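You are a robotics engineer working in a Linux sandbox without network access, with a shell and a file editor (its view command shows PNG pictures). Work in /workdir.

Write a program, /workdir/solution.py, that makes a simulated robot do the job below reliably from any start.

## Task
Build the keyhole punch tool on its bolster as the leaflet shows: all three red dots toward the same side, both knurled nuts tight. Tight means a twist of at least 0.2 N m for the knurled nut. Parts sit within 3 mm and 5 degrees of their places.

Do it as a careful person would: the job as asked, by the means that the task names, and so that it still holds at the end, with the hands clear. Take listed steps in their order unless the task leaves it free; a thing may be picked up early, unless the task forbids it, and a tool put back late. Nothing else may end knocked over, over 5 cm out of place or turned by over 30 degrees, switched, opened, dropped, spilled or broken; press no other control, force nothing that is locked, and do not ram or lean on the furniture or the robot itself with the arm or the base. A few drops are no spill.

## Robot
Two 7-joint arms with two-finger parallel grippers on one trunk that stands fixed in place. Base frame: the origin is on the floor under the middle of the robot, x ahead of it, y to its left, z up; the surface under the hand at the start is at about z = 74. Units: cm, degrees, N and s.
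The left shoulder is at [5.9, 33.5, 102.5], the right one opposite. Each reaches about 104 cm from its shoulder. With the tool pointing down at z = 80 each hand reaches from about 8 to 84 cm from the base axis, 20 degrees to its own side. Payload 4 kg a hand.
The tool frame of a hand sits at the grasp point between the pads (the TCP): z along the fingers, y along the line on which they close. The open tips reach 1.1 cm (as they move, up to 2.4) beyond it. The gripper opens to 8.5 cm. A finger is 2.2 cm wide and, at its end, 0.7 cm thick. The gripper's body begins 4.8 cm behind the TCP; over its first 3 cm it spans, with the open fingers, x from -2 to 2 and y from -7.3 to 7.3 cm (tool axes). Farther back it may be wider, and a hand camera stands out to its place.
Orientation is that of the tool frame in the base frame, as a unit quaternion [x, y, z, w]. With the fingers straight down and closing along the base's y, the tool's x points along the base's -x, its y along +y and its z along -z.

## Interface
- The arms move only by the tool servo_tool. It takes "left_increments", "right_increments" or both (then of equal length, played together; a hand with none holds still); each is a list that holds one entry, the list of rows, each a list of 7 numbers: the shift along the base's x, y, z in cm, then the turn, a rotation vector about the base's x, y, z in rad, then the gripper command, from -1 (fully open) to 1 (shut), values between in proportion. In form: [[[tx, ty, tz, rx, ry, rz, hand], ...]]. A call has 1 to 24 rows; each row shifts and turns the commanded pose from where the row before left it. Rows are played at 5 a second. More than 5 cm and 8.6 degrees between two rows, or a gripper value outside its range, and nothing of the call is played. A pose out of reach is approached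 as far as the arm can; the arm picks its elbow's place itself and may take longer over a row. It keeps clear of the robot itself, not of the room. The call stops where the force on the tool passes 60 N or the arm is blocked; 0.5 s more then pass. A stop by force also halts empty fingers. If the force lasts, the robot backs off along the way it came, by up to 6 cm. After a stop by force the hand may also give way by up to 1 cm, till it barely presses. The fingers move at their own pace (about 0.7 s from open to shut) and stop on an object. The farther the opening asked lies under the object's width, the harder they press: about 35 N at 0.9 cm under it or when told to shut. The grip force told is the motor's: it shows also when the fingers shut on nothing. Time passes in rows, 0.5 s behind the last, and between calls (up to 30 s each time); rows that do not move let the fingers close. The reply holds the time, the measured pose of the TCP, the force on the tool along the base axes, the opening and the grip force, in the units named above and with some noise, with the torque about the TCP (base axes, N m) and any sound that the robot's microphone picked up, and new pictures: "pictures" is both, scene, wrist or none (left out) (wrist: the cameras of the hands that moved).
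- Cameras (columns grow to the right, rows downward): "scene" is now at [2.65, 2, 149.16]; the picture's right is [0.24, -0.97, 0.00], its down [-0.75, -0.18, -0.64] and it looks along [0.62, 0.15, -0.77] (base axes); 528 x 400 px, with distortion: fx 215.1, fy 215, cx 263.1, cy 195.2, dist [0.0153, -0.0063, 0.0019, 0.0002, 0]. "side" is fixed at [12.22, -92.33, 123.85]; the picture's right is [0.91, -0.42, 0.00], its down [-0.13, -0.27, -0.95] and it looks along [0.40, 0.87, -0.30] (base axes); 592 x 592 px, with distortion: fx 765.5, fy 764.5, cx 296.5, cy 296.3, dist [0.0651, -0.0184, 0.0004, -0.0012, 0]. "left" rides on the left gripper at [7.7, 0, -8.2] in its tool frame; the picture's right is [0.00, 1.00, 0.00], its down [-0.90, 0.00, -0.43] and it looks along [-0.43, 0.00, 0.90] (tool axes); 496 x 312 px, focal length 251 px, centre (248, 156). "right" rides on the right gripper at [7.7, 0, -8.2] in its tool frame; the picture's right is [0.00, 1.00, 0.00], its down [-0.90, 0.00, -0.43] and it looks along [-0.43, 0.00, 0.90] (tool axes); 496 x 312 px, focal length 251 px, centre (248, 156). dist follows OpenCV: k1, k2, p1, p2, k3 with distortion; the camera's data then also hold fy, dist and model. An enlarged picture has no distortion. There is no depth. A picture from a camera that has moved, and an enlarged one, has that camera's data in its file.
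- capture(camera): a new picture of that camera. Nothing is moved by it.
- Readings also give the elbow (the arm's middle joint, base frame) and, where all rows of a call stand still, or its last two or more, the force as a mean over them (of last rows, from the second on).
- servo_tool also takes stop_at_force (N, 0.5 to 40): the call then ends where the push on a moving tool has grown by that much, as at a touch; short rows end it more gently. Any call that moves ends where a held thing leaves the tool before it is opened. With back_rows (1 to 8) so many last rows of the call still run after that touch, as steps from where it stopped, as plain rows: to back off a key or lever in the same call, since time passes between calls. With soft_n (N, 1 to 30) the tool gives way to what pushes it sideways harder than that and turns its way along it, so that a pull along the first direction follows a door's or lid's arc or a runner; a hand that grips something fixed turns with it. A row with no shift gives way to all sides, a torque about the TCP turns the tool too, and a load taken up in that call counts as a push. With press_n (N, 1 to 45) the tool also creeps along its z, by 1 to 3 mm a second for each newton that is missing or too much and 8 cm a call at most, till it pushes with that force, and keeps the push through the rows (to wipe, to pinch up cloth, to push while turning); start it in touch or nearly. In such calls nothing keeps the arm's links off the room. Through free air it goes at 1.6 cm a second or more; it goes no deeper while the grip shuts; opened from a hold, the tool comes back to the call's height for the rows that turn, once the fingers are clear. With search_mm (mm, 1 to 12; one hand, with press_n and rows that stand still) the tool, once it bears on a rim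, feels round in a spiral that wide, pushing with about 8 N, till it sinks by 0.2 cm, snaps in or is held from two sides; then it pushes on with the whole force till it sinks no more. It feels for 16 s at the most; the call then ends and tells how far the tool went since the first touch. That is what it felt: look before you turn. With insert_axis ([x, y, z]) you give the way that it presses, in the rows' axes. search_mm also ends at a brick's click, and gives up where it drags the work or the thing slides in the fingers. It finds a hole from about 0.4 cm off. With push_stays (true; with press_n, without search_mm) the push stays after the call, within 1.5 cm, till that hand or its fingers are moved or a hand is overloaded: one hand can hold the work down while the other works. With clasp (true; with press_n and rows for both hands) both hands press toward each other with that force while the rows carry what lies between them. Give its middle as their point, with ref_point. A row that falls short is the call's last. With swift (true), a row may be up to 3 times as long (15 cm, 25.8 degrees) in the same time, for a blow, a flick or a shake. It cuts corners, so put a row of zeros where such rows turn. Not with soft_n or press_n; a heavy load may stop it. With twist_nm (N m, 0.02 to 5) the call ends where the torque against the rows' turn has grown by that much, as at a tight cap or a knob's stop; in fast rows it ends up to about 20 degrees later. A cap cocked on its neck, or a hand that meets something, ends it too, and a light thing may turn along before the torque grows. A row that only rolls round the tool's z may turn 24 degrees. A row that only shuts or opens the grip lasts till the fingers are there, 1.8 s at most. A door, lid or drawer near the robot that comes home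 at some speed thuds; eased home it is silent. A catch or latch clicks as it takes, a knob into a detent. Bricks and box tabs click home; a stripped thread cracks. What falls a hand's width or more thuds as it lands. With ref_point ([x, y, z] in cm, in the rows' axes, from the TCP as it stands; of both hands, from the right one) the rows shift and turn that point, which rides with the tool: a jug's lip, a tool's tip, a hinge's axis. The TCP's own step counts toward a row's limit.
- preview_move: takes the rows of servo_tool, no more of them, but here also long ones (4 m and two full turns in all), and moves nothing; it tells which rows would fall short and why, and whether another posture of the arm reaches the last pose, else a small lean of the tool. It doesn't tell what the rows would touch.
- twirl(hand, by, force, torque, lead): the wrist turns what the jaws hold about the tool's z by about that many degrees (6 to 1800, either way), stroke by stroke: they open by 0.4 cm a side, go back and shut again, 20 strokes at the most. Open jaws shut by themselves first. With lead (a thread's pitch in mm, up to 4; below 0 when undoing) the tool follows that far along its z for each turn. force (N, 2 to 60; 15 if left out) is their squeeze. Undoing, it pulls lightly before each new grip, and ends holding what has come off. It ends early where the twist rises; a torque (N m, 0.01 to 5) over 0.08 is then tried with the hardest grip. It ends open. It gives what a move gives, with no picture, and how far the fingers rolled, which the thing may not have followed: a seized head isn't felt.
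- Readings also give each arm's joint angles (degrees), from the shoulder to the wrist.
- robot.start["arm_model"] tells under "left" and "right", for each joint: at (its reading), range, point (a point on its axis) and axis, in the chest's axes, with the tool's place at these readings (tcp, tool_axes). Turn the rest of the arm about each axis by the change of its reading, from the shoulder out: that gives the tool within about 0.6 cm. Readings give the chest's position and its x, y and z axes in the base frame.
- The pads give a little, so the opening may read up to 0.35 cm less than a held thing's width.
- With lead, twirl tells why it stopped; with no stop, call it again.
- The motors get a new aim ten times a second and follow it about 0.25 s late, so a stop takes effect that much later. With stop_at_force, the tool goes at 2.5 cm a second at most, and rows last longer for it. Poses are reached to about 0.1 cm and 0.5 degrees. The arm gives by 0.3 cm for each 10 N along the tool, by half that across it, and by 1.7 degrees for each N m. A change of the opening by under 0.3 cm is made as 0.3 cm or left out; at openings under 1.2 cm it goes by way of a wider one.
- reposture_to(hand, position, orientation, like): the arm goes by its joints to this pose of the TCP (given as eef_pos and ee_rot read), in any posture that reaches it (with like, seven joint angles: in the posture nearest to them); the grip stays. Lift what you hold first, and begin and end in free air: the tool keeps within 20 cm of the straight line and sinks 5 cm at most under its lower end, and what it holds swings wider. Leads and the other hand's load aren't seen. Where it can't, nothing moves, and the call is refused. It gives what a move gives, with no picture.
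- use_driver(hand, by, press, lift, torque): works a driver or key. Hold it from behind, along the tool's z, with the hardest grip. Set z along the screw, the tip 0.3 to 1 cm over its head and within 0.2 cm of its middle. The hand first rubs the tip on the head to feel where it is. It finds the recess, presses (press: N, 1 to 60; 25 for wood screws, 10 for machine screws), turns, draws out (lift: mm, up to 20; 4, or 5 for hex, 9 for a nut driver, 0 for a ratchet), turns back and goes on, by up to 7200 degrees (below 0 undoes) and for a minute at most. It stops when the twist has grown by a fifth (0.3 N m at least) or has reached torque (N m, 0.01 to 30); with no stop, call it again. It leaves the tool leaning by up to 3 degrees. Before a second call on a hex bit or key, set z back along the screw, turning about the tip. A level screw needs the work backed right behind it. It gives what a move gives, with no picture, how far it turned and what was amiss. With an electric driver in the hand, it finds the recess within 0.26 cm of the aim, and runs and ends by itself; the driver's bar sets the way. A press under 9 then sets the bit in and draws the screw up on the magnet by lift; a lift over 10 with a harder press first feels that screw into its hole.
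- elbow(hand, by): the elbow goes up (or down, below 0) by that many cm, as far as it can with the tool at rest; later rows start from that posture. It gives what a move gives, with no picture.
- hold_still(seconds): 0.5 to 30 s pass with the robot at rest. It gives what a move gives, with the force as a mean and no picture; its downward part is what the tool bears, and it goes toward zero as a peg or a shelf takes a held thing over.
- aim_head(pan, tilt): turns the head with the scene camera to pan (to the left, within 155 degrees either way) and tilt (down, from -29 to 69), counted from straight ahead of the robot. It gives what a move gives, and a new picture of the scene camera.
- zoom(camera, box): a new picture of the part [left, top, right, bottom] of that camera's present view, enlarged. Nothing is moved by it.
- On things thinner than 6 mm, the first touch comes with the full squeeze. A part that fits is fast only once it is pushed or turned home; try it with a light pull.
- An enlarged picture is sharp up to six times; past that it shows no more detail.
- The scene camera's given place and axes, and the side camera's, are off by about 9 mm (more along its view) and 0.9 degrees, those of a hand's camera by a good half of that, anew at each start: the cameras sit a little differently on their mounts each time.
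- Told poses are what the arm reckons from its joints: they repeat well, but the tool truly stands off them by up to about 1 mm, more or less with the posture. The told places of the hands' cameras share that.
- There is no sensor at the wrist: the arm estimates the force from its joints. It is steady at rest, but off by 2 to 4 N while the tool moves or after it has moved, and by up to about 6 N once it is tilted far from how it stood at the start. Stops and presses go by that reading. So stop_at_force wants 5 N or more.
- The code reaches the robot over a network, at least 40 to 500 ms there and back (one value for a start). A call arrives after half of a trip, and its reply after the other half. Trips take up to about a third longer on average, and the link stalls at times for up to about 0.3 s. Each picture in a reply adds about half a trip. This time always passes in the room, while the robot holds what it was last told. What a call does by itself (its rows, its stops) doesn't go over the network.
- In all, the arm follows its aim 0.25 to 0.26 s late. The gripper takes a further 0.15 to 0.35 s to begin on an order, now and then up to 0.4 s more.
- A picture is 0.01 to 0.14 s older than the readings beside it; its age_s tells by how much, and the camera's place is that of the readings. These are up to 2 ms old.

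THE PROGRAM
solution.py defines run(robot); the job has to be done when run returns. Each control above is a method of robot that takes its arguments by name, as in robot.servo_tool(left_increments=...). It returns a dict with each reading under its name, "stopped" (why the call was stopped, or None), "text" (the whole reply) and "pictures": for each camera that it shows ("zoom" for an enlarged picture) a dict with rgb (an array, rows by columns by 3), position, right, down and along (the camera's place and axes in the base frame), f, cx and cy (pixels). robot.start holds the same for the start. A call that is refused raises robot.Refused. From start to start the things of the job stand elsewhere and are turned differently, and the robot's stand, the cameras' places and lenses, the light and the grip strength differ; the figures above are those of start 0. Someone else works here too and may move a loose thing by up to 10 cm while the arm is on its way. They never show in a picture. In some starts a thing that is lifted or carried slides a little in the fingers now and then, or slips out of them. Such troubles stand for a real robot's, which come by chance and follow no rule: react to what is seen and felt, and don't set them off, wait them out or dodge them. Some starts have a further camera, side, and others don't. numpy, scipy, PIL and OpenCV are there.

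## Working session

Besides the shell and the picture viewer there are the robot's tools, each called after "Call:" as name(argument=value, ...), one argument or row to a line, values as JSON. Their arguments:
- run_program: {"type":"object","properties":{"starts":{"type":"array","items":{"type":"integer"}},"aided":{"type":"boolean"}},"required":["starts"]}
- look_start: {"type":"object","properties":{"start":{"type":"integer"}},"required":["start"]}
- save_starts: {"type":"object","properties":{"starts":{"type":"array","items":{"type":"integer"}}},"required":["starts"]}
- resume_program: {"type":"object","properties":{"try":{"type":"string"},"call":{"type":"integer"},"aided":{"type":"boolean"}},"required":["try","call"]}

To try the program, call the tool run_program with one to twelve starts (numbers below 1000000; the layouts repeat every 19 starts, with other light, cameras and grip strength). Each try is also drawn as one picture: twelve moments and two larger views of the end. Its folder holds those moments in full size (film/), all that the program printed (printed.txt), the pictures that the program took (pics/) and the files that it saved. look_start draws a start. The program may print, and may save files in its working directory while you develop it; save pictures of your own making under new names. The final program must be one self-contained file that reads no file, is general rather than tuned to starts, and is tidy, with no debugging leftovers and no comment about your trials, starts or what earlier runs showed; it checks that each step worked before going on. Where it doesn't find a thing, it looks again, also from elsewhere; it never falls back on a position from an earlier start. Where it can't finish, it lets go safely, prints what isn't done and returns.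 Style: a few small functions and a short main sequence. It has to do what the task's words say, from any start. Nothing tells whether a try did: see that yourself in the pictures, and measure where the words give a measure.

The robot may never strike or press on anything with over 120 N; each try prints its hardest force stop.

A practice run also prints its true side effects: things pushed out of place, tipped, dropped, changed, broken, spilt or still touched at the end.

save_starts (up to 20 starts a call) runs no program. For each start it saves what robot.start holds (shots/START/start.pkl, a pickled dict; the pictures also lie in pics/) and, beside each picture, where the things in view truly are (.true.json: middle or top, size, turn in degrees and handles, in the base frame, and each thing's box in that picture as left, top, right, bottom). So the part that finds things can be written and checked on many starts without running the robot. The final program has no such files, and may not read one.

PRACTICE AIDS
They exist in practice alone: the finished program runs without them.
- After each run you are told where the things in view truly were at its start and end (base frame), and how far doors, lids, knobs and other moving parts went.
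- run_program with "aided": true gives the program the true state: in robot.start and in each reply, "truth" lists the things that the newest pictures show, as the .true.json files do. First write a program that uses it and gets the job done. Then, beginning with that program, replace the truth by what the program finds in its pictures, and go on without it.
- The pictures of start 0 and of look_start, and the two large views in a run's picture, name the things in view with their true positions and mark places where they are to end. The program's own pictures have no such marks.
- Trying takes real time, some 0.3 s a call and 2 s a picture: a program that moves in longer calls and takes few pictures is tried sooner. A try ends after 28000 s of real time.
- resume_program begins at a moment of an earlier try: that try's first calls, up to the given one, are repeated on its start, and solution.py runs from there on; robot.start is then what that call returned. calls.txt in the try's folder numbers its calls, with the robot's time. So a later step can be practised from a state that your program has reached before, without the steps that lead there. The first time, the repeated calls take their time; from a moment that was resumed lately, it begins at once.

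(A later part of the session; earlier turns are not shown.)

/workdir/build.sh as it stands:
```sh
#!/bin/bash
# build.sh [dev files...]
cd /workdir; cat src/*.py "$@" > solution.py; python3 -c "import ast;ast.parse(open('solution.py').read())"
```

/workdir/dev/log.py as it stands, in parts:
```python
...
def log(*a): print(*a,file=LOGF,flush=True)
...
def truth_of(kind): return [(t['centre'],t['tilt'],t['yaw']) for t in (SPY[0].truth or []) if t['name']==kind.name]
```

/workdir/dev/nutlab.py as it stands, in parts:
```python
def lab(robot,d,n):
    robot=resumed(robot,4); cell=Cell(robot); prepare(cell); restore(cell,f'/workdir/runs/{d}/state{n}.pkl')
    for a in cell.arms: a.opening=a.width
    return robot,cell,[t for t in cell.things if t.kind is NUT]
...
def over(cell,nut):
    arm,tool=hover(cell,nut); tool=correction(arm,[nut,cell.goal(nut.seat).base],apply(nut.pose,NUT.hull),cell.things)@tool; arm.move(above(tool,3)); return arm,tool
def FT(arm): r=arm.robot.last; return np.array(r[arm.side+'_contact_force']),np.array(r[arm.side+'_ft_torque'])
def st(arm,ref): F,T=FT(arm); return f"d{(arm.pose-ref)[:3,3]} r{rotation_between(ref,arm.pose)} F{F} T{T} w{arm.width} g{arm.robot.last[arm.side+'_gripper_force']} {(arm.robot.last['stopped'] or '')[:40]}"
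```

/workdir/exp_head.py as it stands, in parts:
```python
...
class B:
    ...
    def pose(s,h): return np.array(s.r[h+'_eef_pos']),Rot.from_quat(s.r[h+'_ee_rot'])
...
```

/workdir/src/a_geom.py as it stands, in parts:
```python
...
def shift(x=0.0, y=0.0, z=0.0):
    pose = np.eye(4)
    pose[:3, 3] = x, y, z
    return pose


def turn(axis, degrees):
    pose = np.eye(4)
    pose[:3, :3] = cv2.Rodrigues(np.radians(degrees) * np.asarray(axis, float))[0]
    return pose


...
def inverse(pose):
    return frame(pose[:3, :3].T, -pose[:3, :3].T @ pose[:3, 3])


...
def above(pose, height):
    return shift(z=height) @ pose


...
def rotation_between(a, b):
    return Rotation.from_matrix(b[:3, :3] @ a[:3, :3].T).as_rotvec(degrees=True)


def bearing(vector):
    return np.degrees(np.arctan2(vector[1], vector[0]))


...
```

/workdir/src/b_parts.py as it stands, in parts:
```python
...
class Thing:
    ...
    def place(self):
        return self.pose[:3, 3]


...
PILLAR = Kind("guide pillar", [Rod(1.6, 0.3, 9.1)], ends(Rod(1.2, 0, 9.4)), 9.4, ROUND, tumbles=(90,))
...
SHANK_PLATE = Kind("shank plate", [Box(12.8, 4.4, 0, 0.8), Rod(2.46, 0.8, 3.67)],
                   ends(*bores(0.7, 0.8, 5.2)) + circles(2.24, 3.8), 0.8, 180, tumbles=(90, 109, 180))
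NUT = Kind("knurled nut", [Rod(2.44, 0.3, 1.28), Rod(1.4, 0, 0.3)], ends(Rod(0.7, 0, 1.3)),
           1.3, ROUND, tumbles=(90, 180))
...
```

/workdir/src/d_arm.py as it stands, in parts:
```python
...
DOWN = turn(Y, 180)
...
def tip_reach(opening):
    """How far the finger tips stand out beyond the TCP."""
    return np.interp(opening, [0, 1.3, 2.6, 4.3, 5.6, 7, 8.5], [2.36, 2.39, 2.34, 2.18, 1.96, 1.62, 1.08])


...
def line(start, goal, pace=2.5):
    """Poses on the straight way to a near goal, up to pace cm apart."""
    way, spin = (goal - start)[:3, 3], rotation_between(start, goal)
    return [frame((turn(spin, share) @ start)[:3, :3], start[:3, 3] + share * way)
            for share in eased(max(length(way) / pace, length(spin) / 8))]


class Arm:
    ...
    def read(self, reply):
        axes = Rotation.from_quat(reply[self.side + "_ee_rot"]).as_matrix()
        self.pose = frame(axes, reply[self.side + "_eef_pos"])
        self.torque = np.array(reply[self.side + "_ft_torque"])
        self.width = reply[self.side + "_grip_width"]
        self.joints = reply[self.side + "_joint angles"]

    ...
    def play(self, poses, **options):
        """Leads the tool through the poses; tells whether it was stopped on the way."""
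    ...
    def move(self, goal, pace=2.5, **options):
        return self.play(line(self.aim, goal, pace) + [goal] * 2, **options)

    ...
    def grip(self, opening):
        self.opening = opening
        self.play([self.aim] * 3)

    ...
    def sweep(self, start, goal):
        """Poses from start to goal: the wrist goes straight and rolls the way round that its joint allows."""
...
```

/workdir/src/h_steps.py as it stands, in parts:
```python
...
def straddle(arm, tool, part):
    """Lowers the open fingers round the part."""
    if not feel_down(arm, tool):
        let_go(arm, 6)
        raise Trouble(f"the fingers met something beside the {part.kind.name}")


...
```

```bash
cd /workdir; grep "^X" runs/038_start50/log.txt | sed 's/  */ /g' | cut -c1-220
```

```text
X -67.0 None [([57.9, 4.4, 85.3], 0, -92.0)] n16
X grip right d[ 0.02 -0. -0.04] r[-0.08 -0.13 0.26] F[ 0.2 -0.6 -0.9] T[-0.09 -0.28 0.28] w2.48 g31.1 
X over d[-0.01 0.02 0.23] r[-0.08 -0.13 0.26] F[-0.1 1.2 -0.5] T[-0.13 -0.11 0.1 ] w1.77 g0.0 
X press [ 0.01 -0.02 -0.4 ] [ 0.08 0.13 -0.26] d[0.01 0.07 0.01] r[-0.02 0.12 -0.32] F[-0.7 -1.6 4.3] T[ 0.13 -0.06 0.2 ] w1.8 g0.3 
X press [ 0. -0.09 -1.1 ] [0.1 0.02 0.06] d[ 0.01 0.06 -0. ] r[ 0.12 -0.44 0.15] F[-1.8 -1. 15.1] T[-0.18 0.04 0.09] w1.8 g1.2 
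X press [-0.01 -0.15 -1.8 ] [-0.02 0.46 -0.09] d[ 0.06 0.03 -0.01] r[ 0.29 -0.16 0.15] F[-3.9 -1.8 22.4] T[-0.28 0.05 0.1 ] w1.89 g2.3 
X press [-0.08 -0.18 -2.5 ] [-0.31 0.62 -0.24] d[ 0.14 0.09 -0. ] r[ 0.04 -0.58 -0.32] F[-4. -1.6 32.9] T[-0.46 0.26 0.17] w1.6 g2.0 
X press [-0.24 -0.28 -2.92] [-0.35 1.2 0.08] d[0.18 0.01 0.01] r[ 0.26 -0.05 0.04] F[-6.1 -3.7 36.7] T[-0.33 -0.01 0.24] w1.6 g1.5 
X press [-0.42 -0.3 -3.21] [-0.61 1.25 0.04] d[0.16 0.04 0.01] r[ 0.2 -0.3 0.04] F[-4.6 -3.1 40. ] T[-0.44 -0.06 0.2 ] w1.63 g1.8 
X press [-0.6 -0.35 -3.39] [-0.81 1.55 -0. ] d[0.15 0.1 0.02] r[-0.02 -0.36 -0.07] F[-1.2 -1.9 41.7] T[-0.45 -0.04 0.2 ] w1.63 g2.7 
X press [-0.77 -0.44 -3.5 ] [-0.79 1.9 0.07] d[0.13 0.1 0.02] r[ 0.18 -0.66 -0.1 ] F[ 2.2 -0.5 42.4] T[-0.4 -0.07 0.16] w1.63 g3.0 
X press [-0.94 -0.55 -3.6 ] [-0.97 2.57 0.17] d[0.19 0.01 0.03] r[0.45 0.12 0.04] F[ 5.6 -0.1 43.2] T[-0.15 -0.15 0.17] w1.63 g2.2 
X roll d[ 0.3 -0.02 0.02] r[ 0.37 -0.02 -7.13] F[ 1.1 0.4 -2.9] T[-0.08 0.06 0.22] w1.56 g0.2 stopped in row 5 (right hand): the torqu -72.0 None [([57.9, 4.4, 85.3], 0, -92.0)] n16
X roll d[ 0.27 -0.01 0.02] r[ 0.34 0.09 -19.27] F[-0.1 -0.1 -0.9] T[ 0.02 -0.28 0.25] w1.84 g0.2 -72.0 None [([57.9, 4.4, 85.3], 0, -92.0)] n16
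X roll d[ 0.22 -0. 0.05] r[ 0.04 -0.11 -31.08] F[ 0.7 -1.5 0.9] T[ 0.23 -0.07 0.08] w1.84 g0.2 -72.0 None [([57.9, 4.4, 85.3], 0, -92.0)] n16
X roll d[ 0.19 -0.01 0.05] r[ 0.18 0.29 -43.27] F[-1.6 -1. -0.2] T[-0.01 -0.17 0.3 ] w1.84 g0.1 -72.0 None [([57.9, 4.4, 85.3], 0, -92.0)] n16
X off d[-0.07 0.01 3.95] r[ 0.04 -0.11 -0.07] F[ 0.1 0.4 -4.4] T[-0.06 -0.01 0.04] w1.84 g0.1 -72.0 None [([57.9, 4.4, 85.3], 0, -92.0)] n16
X grip left d[-0.01 -0.03 0.04] r[-0.06 -0.22 0. ] F[ 0.5 0.3 -0.1] T[-0.08 0.06 0.19] w2.48 g30.7 
X over d[ 0.02 -0.01 0.28] r[-0.06 -0.22 0. ] F[-1. 1.2 -0.3] T[-0.09 0. 0.39] w1.8 g0.0 
X press [-0.02 0.01 -0.4 ] [ 0.06 0.22 -0. ] d[ 0.01 -0.03 0.04] r[-0.12 -0.44 0. ] F[-0.6 0.2 5.8] T[0.16 0.12 0.37] w1.8 g0.0 
X press [-0.03 0.04 -1.1 ] [ 0.18 0.66 -0.01] d[ 0.04 -0.03 0.03] r[-0.07 0.14 0. ] F[-3.7 0.5 15.4] T[0.12 0.18 0.35] w1.8 g0.6 
X press [-0.06 0.07 -1.8 ] [ 0.25 0.51 -0.01] d[ 0.04 -0.05 0.02] r[-0.14 -0.08 -0.11] F[-7.2 2.1 26.5] T[0.18 0.31 0.37] w1.84 g2.0 
X press [-0.1 0.12 -2.45] [0.39 0.59 0.1 ] d[ 0.06 -0.16 0.03] r[ 0.1 -0.5 0.11] F[-9.2 2.7 35.4] T[0. 0.32 0.36] w1.77 g2.3 
X press [-0.18 0.28 -2.78] [ 0.29 1.09 -0.02] d[ 0.11 -0.07 0.03] r[-0.45 -0.35 0.11] F[-8.4 2.3 39.7] T[-0.07 0.34 0.31] w1.8 g2.7 
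X press [-0.31 0.37 -2.97] [ 0.74 1.44 -0.13] d[ 0.13 -0.08 0.03] r[-0.25 -0.05 0. ] F[-5.1 2.6 41.7] T[-0.27 0.42 0.26] w1.8 g3.2 
X press [-0.44 0.46 -3.08] [ 0.99 1.48 -0.13] d[ 0.12 -0.1 0.03] r[-0.03 -0.11 -0.11] F[-2.9 0.1 42.6] T[-0.34 0.41 0.35] w1.8 g2.7 
X press [-0.56 0.56 -3.17] [ 1.01 1.59 -0.02] d[ 0.11 -0.09 0.03] r[-0.17 -0.19 -0.11] F[-1.7 -0.5 43.9] T[-0.47 0.41 0.38] w1.8 g3.4 
X press [-0.68 0.65 -3.21] [1.18 1.78 0.09] d[ 0.1 -0.08 0.03] r[-0.37 -0.49 -0.14] F[ 0.4 -2.2 43.2] T[-0.45 0.35 0.33] w1.8 g3.1 
X roll d[ 0.25 -0.05 0.05] r[-0.39 -0.13 -3.48] F[-1.5 0.5 2.4] T[-0.18 -0.06 0.16] w1.68 g0.3 stopped in row 3 (left hand): the held t -72.0 None [([58.0, 4.4, 85.3], 0, -92.0)] n16
X roll d[ 0.19 -0.1 0.06] r[ -0.39 -0.13 -15.6 ] F[-1.1 1.2 2.7] T[-0.37 0.11 0.01] w1.63 g0.0 -72.0 None [([58.0, 4.4, 85.3], 0, -92.0)] n16
X roll d[ 0.16 -0.1 0.06] r[ -0.36 -0.02 -27.65] F[-0.2 -0.2 3. ] T[-0.07 0.11 0.14] w1.63 g0.6 -72.0 None [([58.0, 4.4, 85.3], 0, -92.0)] n16
X roll d[ 0.17 -0.07 0.06] r[ -0.36 -0.02 -39.45] F[-1.5 0.3 3.3] T[-0.15 -0.03 0.17] w1.68 g0.1 -72.0 None [([58.0, 4.4, 85.3], 0, -92.0)] n16
X off d[-0.07 0.02 3.93] r[-0.22 0.06 -0.36] F[-1.1 -0.1 -0.7] T[-0.04 0.02 0.06] w1.63 g0.0 -72.0 None [([58.0, 4.4, 85.3], 0, -92.0)] n16
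```

```bash
cd /workdir
cat > dev/e16.py <<'EOF'

def both(cell,arm):
    a=arm.aim; side=1 if arm.pose[1,3]>cell.bolster.place[1] else -1
    arm.move(above(a,4)); arm.move(shift(0,side*11,4)@a); cell.robot.capture(camera=arm.side); t=truth_of(NUT); n=len(cell.robot.truth); arm.move(above(a,4)); arm.move(a); return [(c[1],y) for c,_,y in t],n
def decay(arm,n=5):
    out=[arm.torque[2]]
    for i in range(n): arm.read(arm.robot.hold_still(seconds=.5*2**max(0,i-1))); out.append(arm.torque[2])
    return out
def run(robot):
    robot,cell,nuts=lab(robot,'037_start50',365)
    for nut in nuts:
        arm,tool=over(cell,nut); log('X',arm.side,both(cell,arm))
        straddle(arm,tool,nut)
        for speed in (1,3,8):
            arm.grip(0); arm.play([arm.aim@turn(Z,speed*(k+1)) for k in range(6)]); d=decay(arm); arm.grip(3.6); log('X grip',speed,np.array(d)-arm.torque[2]); arm.move(tool)
        arm.move(above(tool,3)); log('X',both(cell,arm))
        arm.grip(1.8)
        top=above(arm.aim,nut.place[2]+NUT.height+tip_reach(arm.opening)-arm.aim[2,3])
        arm.move(above(top,.3))
        for speed in (1,3,3,3,8,3):
            for i in range(9):
                F,T=FT(arm)
                if F[2]>45 and i: break
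                level=top@turn(Z,rotation_between(arm.pose,top)[2])
                fix=level@inverse(arm.pose)@arm.aim
                arm.move(above(fix,arm.aim[2,3]-fix[2,3]-np.clip((50-F[2])*.05,-.5,.7)))
            arm.play([arm.aim@turn(Z,speed*(k+1)) for k in range(6)]); s=st(arm,top); d=decay(arm); log('X roll',speed,i,np.array(d)-d[-1],s)
        arm.move(above(arm.aim,5),1); arm.move(above(top,3)); log('X off',both(cell,arm))
EOF
./build.sh dev/log.py dev/nutlab.py dev/e16.py
```

```text
(no output)
```

Call:
resume_program(
  try="037_start50",
  call=365,
  aided=true,
)

```text
start 50: the program ran to its end; ended at 1942 s after 232 calls; force stops 0; side effects: none; picture: runs/039_start50/film.png
truly, at the start (base frame, cm): keyhole die middle [54.3, -25.2, 77.9], turned -90.0 degrees; keyhole punch middle [44.0, -24.4, 76.5], turned 30.0 degrees; stripper plate middle [38.4, 27.0, 74.4], turned -141.0 degrees; punch plate middle [57.4, 28.3, 75.9], turned -104.0 degrees; shank plate middle [70.2, 23.7, 75.9], turned -60.0 degrees; guide pillar middle [68.7, -13.6, 79.0], turned -90.0 degrees; round die middle [54.3, -13.6, 77.9], turned -90.0 degrees; stock guide middle [76.5, -9.9, 74.5], turned 155.0 degrees; die spring middle [61.5, -13.6, 78.3], turned -90.0 degrees; round punch middle [74.5, -16.8, 76.5], turned -48.0 degrees; guide pillar middle [68.7, -19.4, 79.0], turned -90.0 degrees; round die middle [54.3, -19.4, 77.9], turned -90.0 degrees; stock guide middle [76.1, 5.9, 74.5], turned 115.0 degrees; die spring middle [61.5, -19.4, 78.3], turned -90.0 degrees; round punch middle [41.6, -4.0, 76.5], turned -151.0 degrees; knurled nut middle [54.3, -31.0, 77.4], turned -90.0 degrees
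truly, at the end (base frame, cm): keyhole die middle [58.0, 4.5, 76.5], turned -90.0 degrees; keyhole punch middle [58.0, 4.6, 80.9], turned -91.0 degrees; stripper plate middle [58.0, 4.6, 78.3], turned 89.0 degrees; punch plate middle [58.0, 4.6, 83.6], turned 88.0 degrees; shank plate middle [58.0, 4.6, 85.3], turned -92.0 degrees; guide pillar middle [58.1, 12.8, 79.1], turned -56.0 degrees; stock guide middle [58.0, -0.7, 77.3], turned 90.0 degrees; die spring middle [58.1, 12.8, 80.2], turned -60.0 degrees; round punch middle [57.9, 1.4, 80.9], turned 26.0 degrees; guide pillar middle [57.9, -3.6, 79.1], turned -79.0 degrees; stock guide middle [58.0, 9.8, 77.3], turned 90.0 degrees; die spring middle [57.9, -3.6, 80.2], turned -76.0 degrees; round punch middle [58.1, 7.8, 80.9], turned 178.0 degrees; knurled nut middle [57.9, -0.6, 84.8], turned -78.0 degrees; knurled nut middle [58.2, 9.8, 84.8], turned -91.0 degrees; leaflet middle [92.8, 6.2, 87.3], turned -90.0 degrees
```

```bash
cd /workdir; grep "^X" runs/039_start50/log.txt | sed 's/  */ /g' | cut -c1-220
```

```text
X right ([(-0.7, -67.0), (9.7, -89.0)], 16)
X grip 1 [0.13 0.02 0.07 0.07 0.02 0.03]
X grip 3 [0.12 0.08 0.07 0.02 0.02 0.02]
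X grip 8 [-0.06 -0.12 -0.17 -0.14 -0.09 -0.09]
X ([(-0.7, -67.0), (9.7, -89.0)], 16)
X roll 1 6 [0.31 0.27 0.11 0.01 0.03 0. ] d[0.25 0.06 0.04] r[ 0.32 -0.27 -5.61] F[-4.8 -4.1 47.8] T[0.03 0.39 0.38] w1.45 g2.8 
X roll 3 1 [0.29 0.2 0.15 0.12 0.11 0. ] d[ 0.41 -0.05 0.03] r[ 0.51 -0.58 -23.41] F[ 2.1 -1.6 46.2] T[-0.01 0.03 0.46] w1.48 g3.1 
X roll 3 8 [0.01 0. 0. 0. 0. 0. ] d[0.27 0.01 0.02] r[ 0.29 -0.17 -42.71] F[ 0. 0.7 -1.9] T[ 0.04 -0.04 0.07] w1.8 g0.1 
X roll 3 8 [0. 0.01 0. 0.01 0.02 0. ] d[ 0.3 -0.16 0.02] r[ 0.16 -0.09 -60.98] F[ 2.7 -2.5 14.5] T[-0.16 0.13 0.27] w1.68 g0.7 
X roll 8 8 [0.25 0.09 0.06 0.05 0.02 0. ] d[ 0.26 -0.15 -0. ] r[ 0.63 -0.26 -109.37] F[ 1.8 -8.3 43.8] T[ 0.01 -0.27 0.3 ] w1.51 g3.3 
X roll 3 1 [-0.01 -0.03 -0.02 -0.02 -0.02 0. ] d[0.4 0.02 0.05] r[ 1.18 -0.7 -117.15] F[ 0.5 0.7 -0.6] T[-0.02 -0.37 0.26] w1.39 g0.1 stopped in row 3 (right hand): the held 
X off ([(-0.5, -78.0), (9.9, -89.0)], 16)
X left ([(-0.5, -78.0), (9.9, -89.0)], 16)
X grip 1 [ 0.06 0.05 -0.01 -0.06 -0.04 -0.07]
X grip 3 [0.24 0.11 0.09 0.09 0.08 0.07]
X grip 8 [0.28 0.24 0.17 0.13 0.13 0.11]
X ([(-0.5, -78.0), (9.9, -89.0)], 16)
X roll 1 5 [ 0.11 0.05 0.08 -0.01 0.04 0. ] d[ 0.18 -0.19 0.05] r[ 0.02 -0.36 -6.17] F[-9.1 2. 44.6] T[0.08 0.15 0.2 ] w1.48 g3.1 
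X roll 3 1 [-0.01 0.01 0. 0. 0. 0. ] d[ 0.23 -0.2 0.05] r[ -0.25 -0.05 -15.5 ] F[-2.3 0.1 4.1] T[0.09 0.03 0.25] w1.77 g0.1 stopped in row 4 (left hand): the held t
X roll 3 5 [-0.09 0. 0. 0. 0. 0. ] d[0.22 0.03 0.07] r[ -0.31 -0.27 -25.55] F[0.3 0.7 2.3] T[-0.07 0.06 0.18] w0.95 g0.8 stopped in row 4 (left hand): the held t
X roll 3 5 [ 0.15 -0.01 -0.01 -0.02 0. 0. ] d[ 0.2 -0.05 0.06] r[ -0.35 -0.38 -32.17] F[-3.3 1.5 5.5] T[-0.17 0.05 0.23] w1.39 g0.5 stopped in row 3 (left hand): the held t
X roll 8 5 [0.21 0.02 0.02 0.01 0.01 0. ] d[ 0.06 -0.06 -0.18] r[ -0.03 -0.12 -80.18] F[-0.8 -1.9 46.2] T[-0.03 0.22 0.37] w2.16 g13.7 
X roll 3 1 [ 0.07 0.05 0.04 0.01 -0.01 0. ] d[ 0.06 -0.05 -0.28] r[ -0.44 -0.15 -98. ] F[-1.2 -1.4 47.1] T[ 0.03 -0.01 0.29] w2.57 g17.3 
X off ([(-0.6, -78.0), (9.8, -91.0)], 16)
```

```bash
cd /workdir
sed -n '/^X roll 3 1 \[0.29/,$p' runs/039_start50/log.txt | grep -v hold_ | sed 's/  */ /g; s/servo //' | cut -c1-175 | head -44; grep -m1 -o "the held thing.*" runs/039_start50/log.txt
```

```text
X roll 3 1 [0.29 0.2 0.15 0.12 0.11 0. ] d[ 0.41 -0.05 0.03] r[ 0.51 -0.58 -23.41] F[ 2.1 -1.6 46.2] T[-0.01 0.03 0.46] w1.48 g3.1 
 #64 t1550 r5 p[58.2, -0.66, 87.91] F[-1.5, -0.9, -0.6] T[0.13, -0.16, 0.14] w1.36 stops so far: 1 | stopped in row 5 (right hand): the arm was blocked
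 #65 t1552 r5 p[58.17, -0.58, 87.89] F[-1.5, 0.0, -1.0] T[0.12, -0.21, 0.0] w1.77 stops so far: 1 | stopped in row 4 (right hand): the held thing left the tool
 #66 t1554 r5 p[58.14, -0.61, 87.88] F[1.4, -0.9, 7.6] T[0.12, -0.13, 0.05] w1.8 stops so far: 1
 #67 t1556 r5 p[58.1, -0.61, 87.9] F[4.8, -1.0, 13.3] T[0.04, 0.03, 0.11] w1.8 stops so far: 1
 #68 t1558 r5 p[58.08, -0.63, 87.89] F[5.5, 1.0, 20.7] T[-0.12, -0.12, 0.06] w1.84 stops so far: 1
 #69 t1560 r5 p[58.07, -0.66, 87.87] F[6.4, -1.9, 30.8] T[-0.01, 0.07, -0.11] w1.77 stops so far: 1
 #70 t1563 r5 p[58.04, -0.62, 87.85] F[5.7, 0.3, 41.2] T[-0.22, -0.22, -0.24] w1.89 stops so far: 1
 #71 t1565 r5 p[58.09, -0.7, 87.9] F[-1.4, -0.6, -0.5] T[0.16, -0.08, 0.09] w1.51 stops so far: 2 | stopped in row 5 (right hand): the arm was blocked
 #72 t1567 r5 p[58.08, -0.64, 87.89] F[-0.8, 0.1, -0.4] T[0.07, -0.13, 0.13] w1.8 stops so far: 2 | stopped in row 1 (right hand): the held thing left the tool
 #73 t1569 r6 p[58.11, -0.66, 87.89] F[0.0, 0.7, -1.9] T[0.04, -0.04, 0.07] w1.8 stops so far: 2
X roll 3 8 [0.01 0. 0. 0. 0. 0. ] d[0.27 0.01 0.02] r[ 0.29 -0.17 -42.71] F[ 0. 0.7 -1.9] T[ 0.04 -0.04 0.07] w1.8 g0.1 
 #79 t1584 r5 p[58.1, -0.64, 87.89] F[1.7, -0.3, 7.0] T[-0.07, -0.04, 0.08] w1.8 stops so far: 2
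 #80 t1586 r5 p[58.08, -0.68, 87.87] F[3.4, -0.4, 14.1] T[-0.23, -0.14, 0.02] w1.84 stops so far: 2
 #81 t1588 r5 p[58.08, -0.69, 87.86] F[4.8, -2.6, 23.1] T[-0.17, 0.07, 0.07] w1.89 stops so far: 2
 #82 t1590 r5 p[58.05, -0.68, 87.87] F[6.2, -2.8, 32.3] T[-0.27, 0.2, 0.18] w1.77 stops so far: 2
 #83 t1592 r5 p[58.04, -0.69, 87.87] F[7.3, -6.4, 40.0] T[-0.23, 0.18, 0.27] w1.8 stops so far: 2
 #84 t1595 r5 p[58.05, -0.65, 87.89] F[-1.2, 2.1, -0.9] T[-0.25, -0.15, 0.25] w1.68 stops so far: 3 | stopped in row 5 (right hand): the arm was blocked
 #85 t1596 r5 p[58.05, -0.67, 87.89] F[-0.4, 2.4, -2.1] T[-0.25, -0.2, 0.24] w1.68 stops so far: 3 | stopped in row 1 (right hand): the held thing left the tool
 #86 t1598 r5 p[58.05, -0.66, 87.89] F[0.1, 0.8, 5.4] T[-0.26, -0.18, 0.24] w1.68 stops so far: 3
 #87 t1600 r5 p[58.06, -0.64, 87.88] F[0.3, -0.9, 14.3] T[-0.27, -0.26, 0.15] w1.68 stops so far: 3
 #88 t1602 r6 p[58.14, -0.83, 87.89] F[2.7, -2.5, 14.5] T[-0.16, 0.13, 0.27] w1.68 stops so far: 3
X roll 3 8 [0. 0.01 0. 0.01 0.02 0. ] d[ 0.3 -0.16 0.02] r[ 0.16 -0.09 -60.98] F[ 2.7 -2.5 14.5] T[-0.16 0.13 0.27] w1.68 g0.7 
 #94 t1617 r5 p[58.09, -0.78, 87.89] F[4.1, -4.5, 23.4] T[-0.26, 0.17, 0.29] w1.72 stops so far: 3
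 #95 t1619 r5 p[58.08, -0.74, 87.89] F[4.6, -6.1, 32.4] T[-0.38, 0.07, 0.37] w1.72 stops so far: 3
 #96 t1621 r5 p[58.09, -0.74, 87.88] F[6.4, -8.7, 40.8] T[-0.41, 0.14, 0.32] w1.8 stops so far: 3
 #97 t1624 r5 p[58.06, -0.69, 87.9] F[-0.5, 0.1, -0.9] T[-0.15, -0.07, 0.17] w1.68 stops so far: 4 | stopped in row 5 (right hand): the arm was blocked (hand on something outs
 #98 t1626 r5 p[58.07, -0.69, 87.89] F[-0.6, 0.0, 8.8] T[-0.42, -0.15, 0.13] w1.68 stops so far: 4
 #99 t1628 r5 p[58.06, -0.68, 87.89] F[-0.7, -1.4, 18.4] T[-0.46, -0.09, 0.14] w1.72 stops so far: 4
 #100 t1630 r5 p[58.03, -0.71, 87.87] F[1.5, -2.2, 27.6] T[-0.53, -0.05, 0.12] w1.77 stops so far: 4
 #101 t1631 r5 p[58.03, -0.73, 87.86] F[2.8, -3.6, 34.0] T[-0.45, 0.1, 0.06] w1.8 stops so far: 4
 #102 t1633 r5 p[58.04, -0.71, 87.86] F[1.9, -4.9, 42.7] T[-0.6, 0.09, -0.01] w1.8 stops so far: 4
 #103 t1636 r6 p[58.1, -0.82, 87.87] F[1.8, -8.3, 43.8] T[0.01, -0.27, 0.3] w1.51 stops so far: 4
X roll 8 8 [0.25 0.09 0.06 0.05 0.02 0. ] d[ 0.26 -0.15 -0. ] r[ 0.63 -0.26 -109.37] F[ 1.8 -8.3 43.8] T[ 0.01 -0.27 0.3 ] w1.51 g3.3 
 #109 t1651 r5 p[58.09, -0.77, 87.85] F[3.4, -9.5, 47.1] T[0.05, -0.61, 0.13] w1.63 stops so far: 4
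 #110 t1653 r6 p[58.24, -0.65, 87.92] F[0.5, 0.7, -0.6] T[-0.02, -0.37, 0.26] w1.39 stops so far: 4 | stopped in row 3 (right hand): the held thing left the tool
X roll 3 1 [-0.01 -0.03 -0.02 -0.02 -0.02 0. ] d[0.4 0.02 0.05] r[ 1.18 -0.7 -117.15] F[ 0.5 0.7 -0.6] T[-0.02 -0.37 0.26] w1.39 g0.1 stopped in row 3 (right hand): the held 
 #116 t1668 r9 p[58.08, -0.63, 92.76] F[0.9, 1.5, -2.8] T[-0.01, -0.05, 0.09] w1.77 stops so far: 4
 #117 t1673 r19 p[57.68, -0.6, 90.67] F[0.6, 1.4, -2.3] T[-0.13, 0.05, 0.08] w1.77 stops so far: 4
 #118 t1675 r6 p[57.66, -0.64, 94.72] F[1.3, 0.2, -3.9] T[0.03, -0.07, 0.06] w1.77 stops so far: 4
 #119 t1678 r9 p[57.67, -11.64, 94.71] F[-1.6, 1.1, -4.2] T[-0.09, -0.26, 0.07] w1.77 stops so far: 4
 #121 t1681 r9 p[57.67, -0.63, 94.69] F[-0.2, 0.9, -1.9] T[-0.09, -0.44, -0.03] w1.77 stops so far: 4
 #122 t1684 r6 p[57.67, -0.62, 90.7] F[0.1, 0.4, -4.6] T[-0.02, -0.1, -0.01] w1.77 stops so far: 4
X off ([(-0.5, -78.0), (9.9, -89.0)], 16)
the held thing left the tool
```

```bash
cd /workdir
sed -n '/^def both/,/^def decay/p' dev/e16.py | head -3 >> dev/nutlab.py
cat > dev/e17.py <<'EOF'

def run(robot):
    robot,cell,nuts=lab(robot,'037_start50',365)
    for nut in nuts:
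        arm,tool=over(cell,nut); arm.grip(0)
        rim=shift(*tool[:2,3],nut.place[2]+NUT.height)@turn(Z,bearing(arm.shoulder-nut.place))@shift(NUT.radius)@turn(Y,15)
        tip=rim@shift(0,0,tip_reach(0))@turn(Z,90)@DOWN; way=-rim[:3,1]; out=rim[:3,0]*(1,1,0)
        def say(tag):
            F,T=FT(arm); d=(arm.pose-tip)[:3,3]; log('X',tag,f"t{d@way:.2f} r{d@out:.2f} z{d[2]:.2f} Ft{F@way:.1f} Fr{F@out:.1f} Fz{F[2]} w{arm.width}",rotation_between(tip,arm.pose),arm.robot.last['stopped'])
        for n in (1.6,2.6,2.6):
            start=shift(*-.7*way)@tip
            arm.play(arm.sweep(arm.aim,above(start,3))); arm.move(above(start,.3)); say('over')
            arm.play([arm.aim]*8+line(arm.aim,shift(*n*way)@arm.aim,.3),press_n=45,insert_axis=[0,0,-1]); say(n)
            robot.capture(camera=arm.side); log('X',truth_of(NUT),truth_of(SHANK_PLATE),truth_of(PILLAR)); arm.read(robot.hold_still(seconds=1)); say('held')
            arm.move(above(arm.aim,5),1.5); arm.aim=arm.pose; say('off')
        arm.play(arm.sweep(arm.aim,above(tool,4))); log('X',both(cell,arm),truth_of(SHANK_PLATE))
EOF
./build.sh dev/log.py dev/nutlab.py dev/e17.py; cat src/a*.py | sed -n 1,60p | grep -n "def " 
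```

```text
25:def shift(x=0.0, y=0.0, z=0.0):
31:def turn(axis, degrees):
37:def frame(axes, origin):
43:def nudge(step):
48:def inverse(pose):
52:def apply(pose, points):
56:def above(pose, height):
60:def upright(pose):
```

Call:
resume_program(
  try="037_start50",
  call=365,
  aided=true,
)

```text
start 50: the program ran to its end; ended at 1538 s after 57 calls; force stops 0; side effects: none; picture: runs/040_start50/film.png
truly, at the start (base frame, cm): keyhole die middle [54.3, -25.2, 77.9], turned -90.0 degrees; keyhole punch middle [44.0, -24.4, 76.5], turned 30.0 degrees; stripper plate middle [38.4, 27.0, 74.4], turned -141.0 degrees; punch plate middle [57.4, 28.3, 75.9], turned -104.0 degrees; shank plate middle [70.2, 23.7, 75.9], turned -60.0 degrees; guide pillar middle [68.7, -13.6, 79.0], turned -90.0 degrees; round die middle [54.3, -13.6, 77.9], turned -90.0 degrees; stock guide middle [76.5, -9.9, 74.5], turned 155.0 degrees; die spring middle [61.5, -13.6, 78.3], turned -90.0 degrees; round punch middle [74.5, -16.8, 76.5], turned -48.0 degrees; guide pillar middle [68.7, -19.4, 79.0], turned -90.0 degrees; round die middle [54.3, -19.4, 77.9], turned -90.0 degrees; stock guide middle [76.1, 5.9, 74.5], turned 115.0 degrees; die spring middle [61.5, -19.4, 78.3], turned -90.0 degrees; round punch middle [41.6, -4.0, 76.5], turned -151.0 degrees; knurled nut middle [54.3, -31.0, 77.4], turned -90.0 degrees
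truly, at the end (base frame, cm): keyhole die middle [58.0, 4.5, 76.5], turned -90.0 degrees; keyhole punch middle [58.1, 4.7, 80.9], turned -90.0 degrees; stripper plate middle [58.0, 4.6, 78.3], turned 90.0 degrees; punch plate middle [58.1, 4.8, 83.6], turned 90.0 degrees; shank plate middle [58.1, 4.7, 85.3], turned -90.0 degrees; guide pillar middle [58.1, 12.8, 79.1], turned -57.0 degrees; stock guide middle [58.0, -0.7, 77.3], turned 90.0 degrees; die spring middle [58.1, 12.9, 80.2], turned -59.0 degrees; round punch middle [58.1, 1.5, 80.9], turned 27.0 degrees; guide pillar middle [58.0, -3.6, 79.1], turned -79.0 degrees; stock guide middle [58.0, 9.8, 77.3], turned 90.0 degrees; die spring middle [58.1, -3.5, 80.2], turned -75.0 degrees; round punch middle [58.1, 7.9, 80.9], turned 179.0 degrees; knurled nut middle [58.1, -0.4, 84.8], turned -70.0 degrees; knurled nut middle [58.2, 10.0, 84.8], turned -92.0 degrees; leaflet middle [92.8, 6.2, 87.3], turned -90.0 degrees
```

```bash
cd /workdir; grep "^X" runs/040_start50/log.txt | sed 's/  */ /g' | cut -c1-220
```

```text
X over t-0.72 r-0.03 z0.22 Ft-0.6 Fr-0.2 Fz-1.1 w0.0 [ 0.06 -0.04 0.08] None
X 1.6 t-0.40 r-0.39 z0.06 Ft-14.7 Fr15.5 Fz45.9 w0.0 [ 0.33 -1.99 -0.3 ] None
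X [([57.9, -0.5, 84.8], 0, -67.0), ([58.1, 9.9, 84.8], 0, -89.0)] [([57.9, 4.7, 85.3], 0, -91.0)] [([58.1, 12.8, 79.1], 2, -57.0), ([57.9, -3.6, 79.1], 2, -79.0)]
X held t-0.39 r-0.41 z0.06 Ft-14.5 Fr15.1 Fz45.8 w0.0 [ 0.34 -2. -0.35] None
X off t0.89 r-0.03 z1.84 Ft-0.8 Fr0.2 Fz-2.5 w0.0 [ 0.06 -0.04 0.08] None
X over t-0.67 r-0.03 z0.27 Ft0.4 Fr0.8 Fz-2.0 w0.0 [ 0.06 -0.04 0.08] None
X 2.6 t-0.28 r-0.39 z0.08 Ft-24.6 Fr14.8 Fz45.2 w0.0 [-0.46 -2.36 -1.24] None
X [([57.9, -0.4, 84.8], 0, -67.0), ([58.1, 10.0, 84.8], 0, -88.0)] [([57.9, 4.7, 85.3], 0, -91.0)] [([58.1, 12.8, 79.1], 2, -57.0), ([57.9, -3.6, 79.1], 2, -79.0)]
X held t-0.27 r-0.40 z0.08 Ft-24.4 Fr14.6 Fz44.9 w0.0 [-0.46 -2.36 -1.24] None
X off t1.93 r-0.03 z1.80 Ft-1.1 Fr-0.1 Fz-3.1 w0.0 [ 0.01 -0.15 0.01] None
X over t-0.80 r-0.00 z0.26 Ft3.3 Fr0.0 Fz-2.0 w0.0 [-0.13 0.06 0.01] None
X 2.6 t-0.30 r-0.46 z0.05 Ft-23.1 Fr14.0 Fz44.9 w0.0 [-0.4 -2.26 -1.23] None
X [([57.9, -0.4, 84.8], 0, -69.0), ([58.0, 10.0, 84.8], 0, -88.0)] [([57.9, 4.7, 85.3], 0, -91.0)] [([58.0, 12.9, 79.1], 2, -57.0), ([58.0, -3.5, 79.1], 2, -79.0)]
X held t-0.29 r-0.46 z0.05 Ft-22.7 Fr13.9 Fz44.5 w0.0 [-0.4 -2.26 -1.23] None
X off t1.82 r-0.03 z1.72 Ft0.8 Fr-1.1 Fz-3.0 w0.0 [-0.14 0.07 0.06] None
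X ([(-0.4, -71.0), (10.0, -88.0)], 16) [([57.9, 4.7, 85.3], 0, -91.0)]
X over t-0.65 r0.01 z0.31 Ft-1.4 Fr1.1 Fz0.6 w0.0 [ 0.2 -0.17 0.24] None
X 1.6 t-0.51 r-0.24 z0.10 Ft-17.2 Fr15.2 Fz45.6 w0.0 [-1.18 -1.39 -0.24] None
X [([58.0, -0.4, 84.8], 0, -71.0), ([58.1, 10.0, 84.8], 0, -89.0)] [([58.0, 4.7, 85.3], 0, -91.0)] [([58.1, 12.8, 79.1], 2, -56.0), ([58.0, -3.6, 79.1], 2, -79.0)]
X held t-0.49 r-0.25 z0.10 Ft-16.8 Fr14.5 Fz45.4 w0.0 [-1.24 -1.47 -0.5 ] None
X off t0.89 r0.03 z2.19 Ft-1.0 Fr1.5 Fz-0.1 w0.0 [ 0.09 -0.24 0.3 ] None
X over t-0.68 r0.00 z0.22 Ft0.3 Fr0.3 Fz1.1 w0.0 [ 0.19 -0.09 -0.18] None
X 2.6 t-0.38 r-0.36 z0.12 Ft-25.8 Fr13.0 Fz45.4 w0.0 [-1.98 -0.84 -1.46] None
X [([58.1, -0.4, 84.9], 1, -71.0), ([58.2, 10.0, 84.8], 1, -90.0)] [([58.1, 4.7, 85.3], 1, -91.0)] [([58.1, 12.8, 79.1], 3, -56.0), ([58.0, -3.6, 79.1], 2, -79.0)]
X held t-0.36 r-0.35 z0.11 Ft-25.3 Fr12.9 Fz44.8 w0.0 [-1.96 -0.85 -1.71] None
X off t1.90 r-0.03 z2.16 Ft-0.1 Fr0.8 Fz-0.5 w0.0 [ 0.06 0.1 -0.2 ] None
X over t-0.69 r0.00 z0.31 Ft-0.9 Fr0.8 Fz0.4 w0.0 [-0.03 -0.04 0.27] None
X 2.6 t-0.38 r-0.35 z0.11 Ft-27.1 Fr12.5 Fz44.4 w0.0 [-1.88 -0.84 -0.93] None
X [([58.2, -0.4, 84.9], 1, -70.0), ([58.3, 10.0, 84.8], 1, -91.0)] [([58.2, 4.7, 85.3], 1, -91.0)] [([58.1, 12.8, 79.1], 3, -56.0), ([58.0, -3.6, 79.1], 2, -79.0)]
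X held t-0.37 r-0.36 z0.10 Ft-27.0 Fr12.7 Fz44.4 w0.0 [-1.88 -0.85 -1.03] None
X off t1.86 r-0.01 z2.17 Ft-0.1 Fr1.8 Fz-0.9 w0.0 [-0.11 -0.11 0.11] None
X ([(-0.4, -70.0), (10.0, -92.0)], 16) [([58.1, 4.7, 85.3], 0, -90.0)]
```

```bash
cd /workdir; cat dev/e8.py; grep -h "^X" runs/023_start42/log.txt runs/024_start42/log.txt | sed 's/  */ /g' | cut -c1-260 | head -40
```

```text
def tr(cell,arm,*kinds):
    arm.look(cell.bolster.place[None]+10*Z,14); return [truth_of(k) for k in kinds]
def tz(arm,n=1):
    out=[]
    for _ in range(n): arm.read(arm.robot.hold_still(seconds=1)); out.append(arm.torque[2])
    return np.array(out)
def roll(arm,deg,step=3): n=int(abs(deg)/step); arm.play([arm.aim@turn(Z,deg*(i+1)/n) for i in range(n)])
def run(robot):
    robot=resumed(robot,4); cell=Cell(robot); prepare(cell); restore(cell,'/workdir/runs/020_start42/state'+str(max(n for n in (int(f.split('state')[-1][:-4]) for f in __import__('glob').glob('/workdir/runs/020_start42/state*')) if n<413))+'.pkl')
    for a in cell.arms: a.opening=a.width
    nuts=[t for t in cell.things if t.kind is NUT]
    for nut in nuts: nut.pose=above(nut.pose,-THREAD)
    nut=nuts[1]
    arm=straddle(cell,nut,[nut,cell.goal(nut.seat).base]); home=arm.aim; ax=home[:3,0]; log('X',home[:3,3],ax)
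    gf=lambda:robot.last[arm.side+'_gripper_force']
    def slide(tag,ds):
        out=[]; base=arm.aim
        for d in ds:
            g=shift(*(d*ax))@base
            arm.play(line(arm.aim,g,.25)+[g]*3); x=(arm.pose-base)[:3,3]@ax; out.append(f'{d}:{x:.2f}/{arm.force@ax:.1f}'+(f'/z{arm.force[2]:.0f}' if 'press' in tag else ''))
            if abs(x)>1.0: break
        log('X',tag,arm.width,gf(),*out); arm.move(base)
    for o in (2.3,2.15,0):
      for s in (1,-1):
        arm.grip(3.5); arm.move(home); arm.grip(o); arm.play([arm.aim]*4); slide(f'grip{o}',[s*d for d in (.3,.6,.9,1.2,1.5,1.8,2.1,2.4)])
    arm.grip(3.5); arm.move(above(home,1.6)); arm.grip(1.3)
    for s in (1,-1):
        arm.move(above(home,1.3)); arm.move(above(home,.3),.3); slide('press',[s*d for d in (.3,.6,.9,1.2,1.5,1.8)])
    arm.move(above(home,6))
X [58.02 14.86 86.89] [ 0.96 -0.27 0. ]
X free 3.43 0.2 -0.4/-0.2/0.09/z1 -0.2/-0.0/0.04/z2 -3.0/-2.7/0.01/z1 -0.4/-0.4/-0.03/z3 -2.2/-2.2/0.02/z1
X grip2.3 2.48 4.6 -5.1/-5.2/0.20/z1 3.9/3.7/-0.11/z1 -4.4/-4.3/0.25/z0 4.2/4.2/-0.15/z1 -4.6/-4.4/0.23/z2
X grip2.0 2.48 20.2 -8.3/-7.9/0.32/z2 6.4/6.3/-0.36/z1 -8.2/-7.9/0.33/z3 6.8/6.7/-0.36/z1 -3.6/-4.2/0.11/z2
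X grip1.5 2.48 19.3 -6.7/-6.7/0.25/z3 6.7/6.4/-0.44/z2 -8.1/-7.8/0.32/z4 6.8/6.6/-0.41/z2 -3.4/-4.1/0.05/z2
X grip0 2.48 20.6 -8.6/-8.4/0.28/z2 5.4/5.3/-0.42/z0 -8.0/-7.7/0.34/z2 7.2/7.1/-0.40/z0 -0.5/-1.1/0.03/z0
X high 2.48 21.1 -6.4/-6.1/0.25/z2 7.5/7.3/-0.36/z2 -5.8/-5.6/0.30/z3 7.6/7.2/-0.37/z1 0.8/0.4/0.05/z1
X low 2.48 21.2 -6.0/-5.8/0.32/z2 6.6/6.3/-0.40/z-1 -8.0/-7.9/0.32/z2 6.9/6.6/-0.43/z-0 -1.3/-2.2/0.06/z0
X press20 1.33 0.1 -10.3/-10.3/0.28/z20 -1.0/-0.5/-0.67/z20 -7.7/-7.5/0.44/z20 2.7/2.7/-0.68/z20 4.6/4.1/0.00/z19
X press40 1.36 0.9 -10.0/-9.7/0.55/z41 -0.1/-0.1/-0.60/z37 -8.9/-8.9/0.53/z41 2.2/2.2/-0.61/z37 1.5/1.2/-0.03/z40
X shank 2.48 20.5 -12.2/-11.7/1.09/z24 7.7/7.9/-0.03/z18 -12.3/-11.7/1.11/z24 7.6/7.5/0.13/z18 -5.9/-5.8/0.77/z22
X [58.02 14.86 86.89] [ 0.96 -0.27 0. ]
X grip2.3 2.48 4.2 0.3:0.13/-3.4 0.6:0.44/-3.7 0.9:0.73/-4.0 1.2:1.08/-4.3
X grip2.3 2.48 3.8 -0.3:-0.09/3.3 -0.6:-0.41/3.5 -0.9:-0.71/3.3 -1.2:-1.01/3.6
X grip2.15 2.48 19.5 0.3:0.06/-5.9 0.6:0.36/-6.6 0.9:0.51/-8.9 1.2:0.68/-11.8 1.5:1.00/-12.0
X grip2.15 2.52 20.1 -0.3:-0.08/3.4 -0.6:-0.19/6.7 -0.9:-0.36/10.0 -1.2:-0.57/11.0 -1.5:-0.89/11.0 -1.8:-1.14/11.2
X grip0 2.48 20.8 0.3:-0.04/-10.4 0.6:0.15/-12.8 0.9:0.37/-13.3 1.2:0.72/-13.0 1.5:0.94/-12.8 1.8:1.17/-13.8
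X grip0 2.52 20.7 -0.3:-0.00/5.9 -0.6:-0.09/9.9 -0.9:-0.33/11.1 -1.2:-0.53/11.9 -1.5:-0.85/12.5 -1.8:-1.13/12.6
X press 1.28 0.0 0.3:0.13/-8.4/z15 0.6:0.24/-10.6/z15 0.9:0.64/-9.1/z14 1.2:0.89/-9.4/z14 1.5:1.22/-10.8/z14
X press 1.33 0.0 -0.3:0.03/1.0/z12 -0.6:-0.05/4.4/z10 -0.9:-0.36/6.8/z10 -1.2:-0.62/7.0/z11 -1.5:-0.88/7.3/z10 -1.8:-1.24/6.9/z11
```

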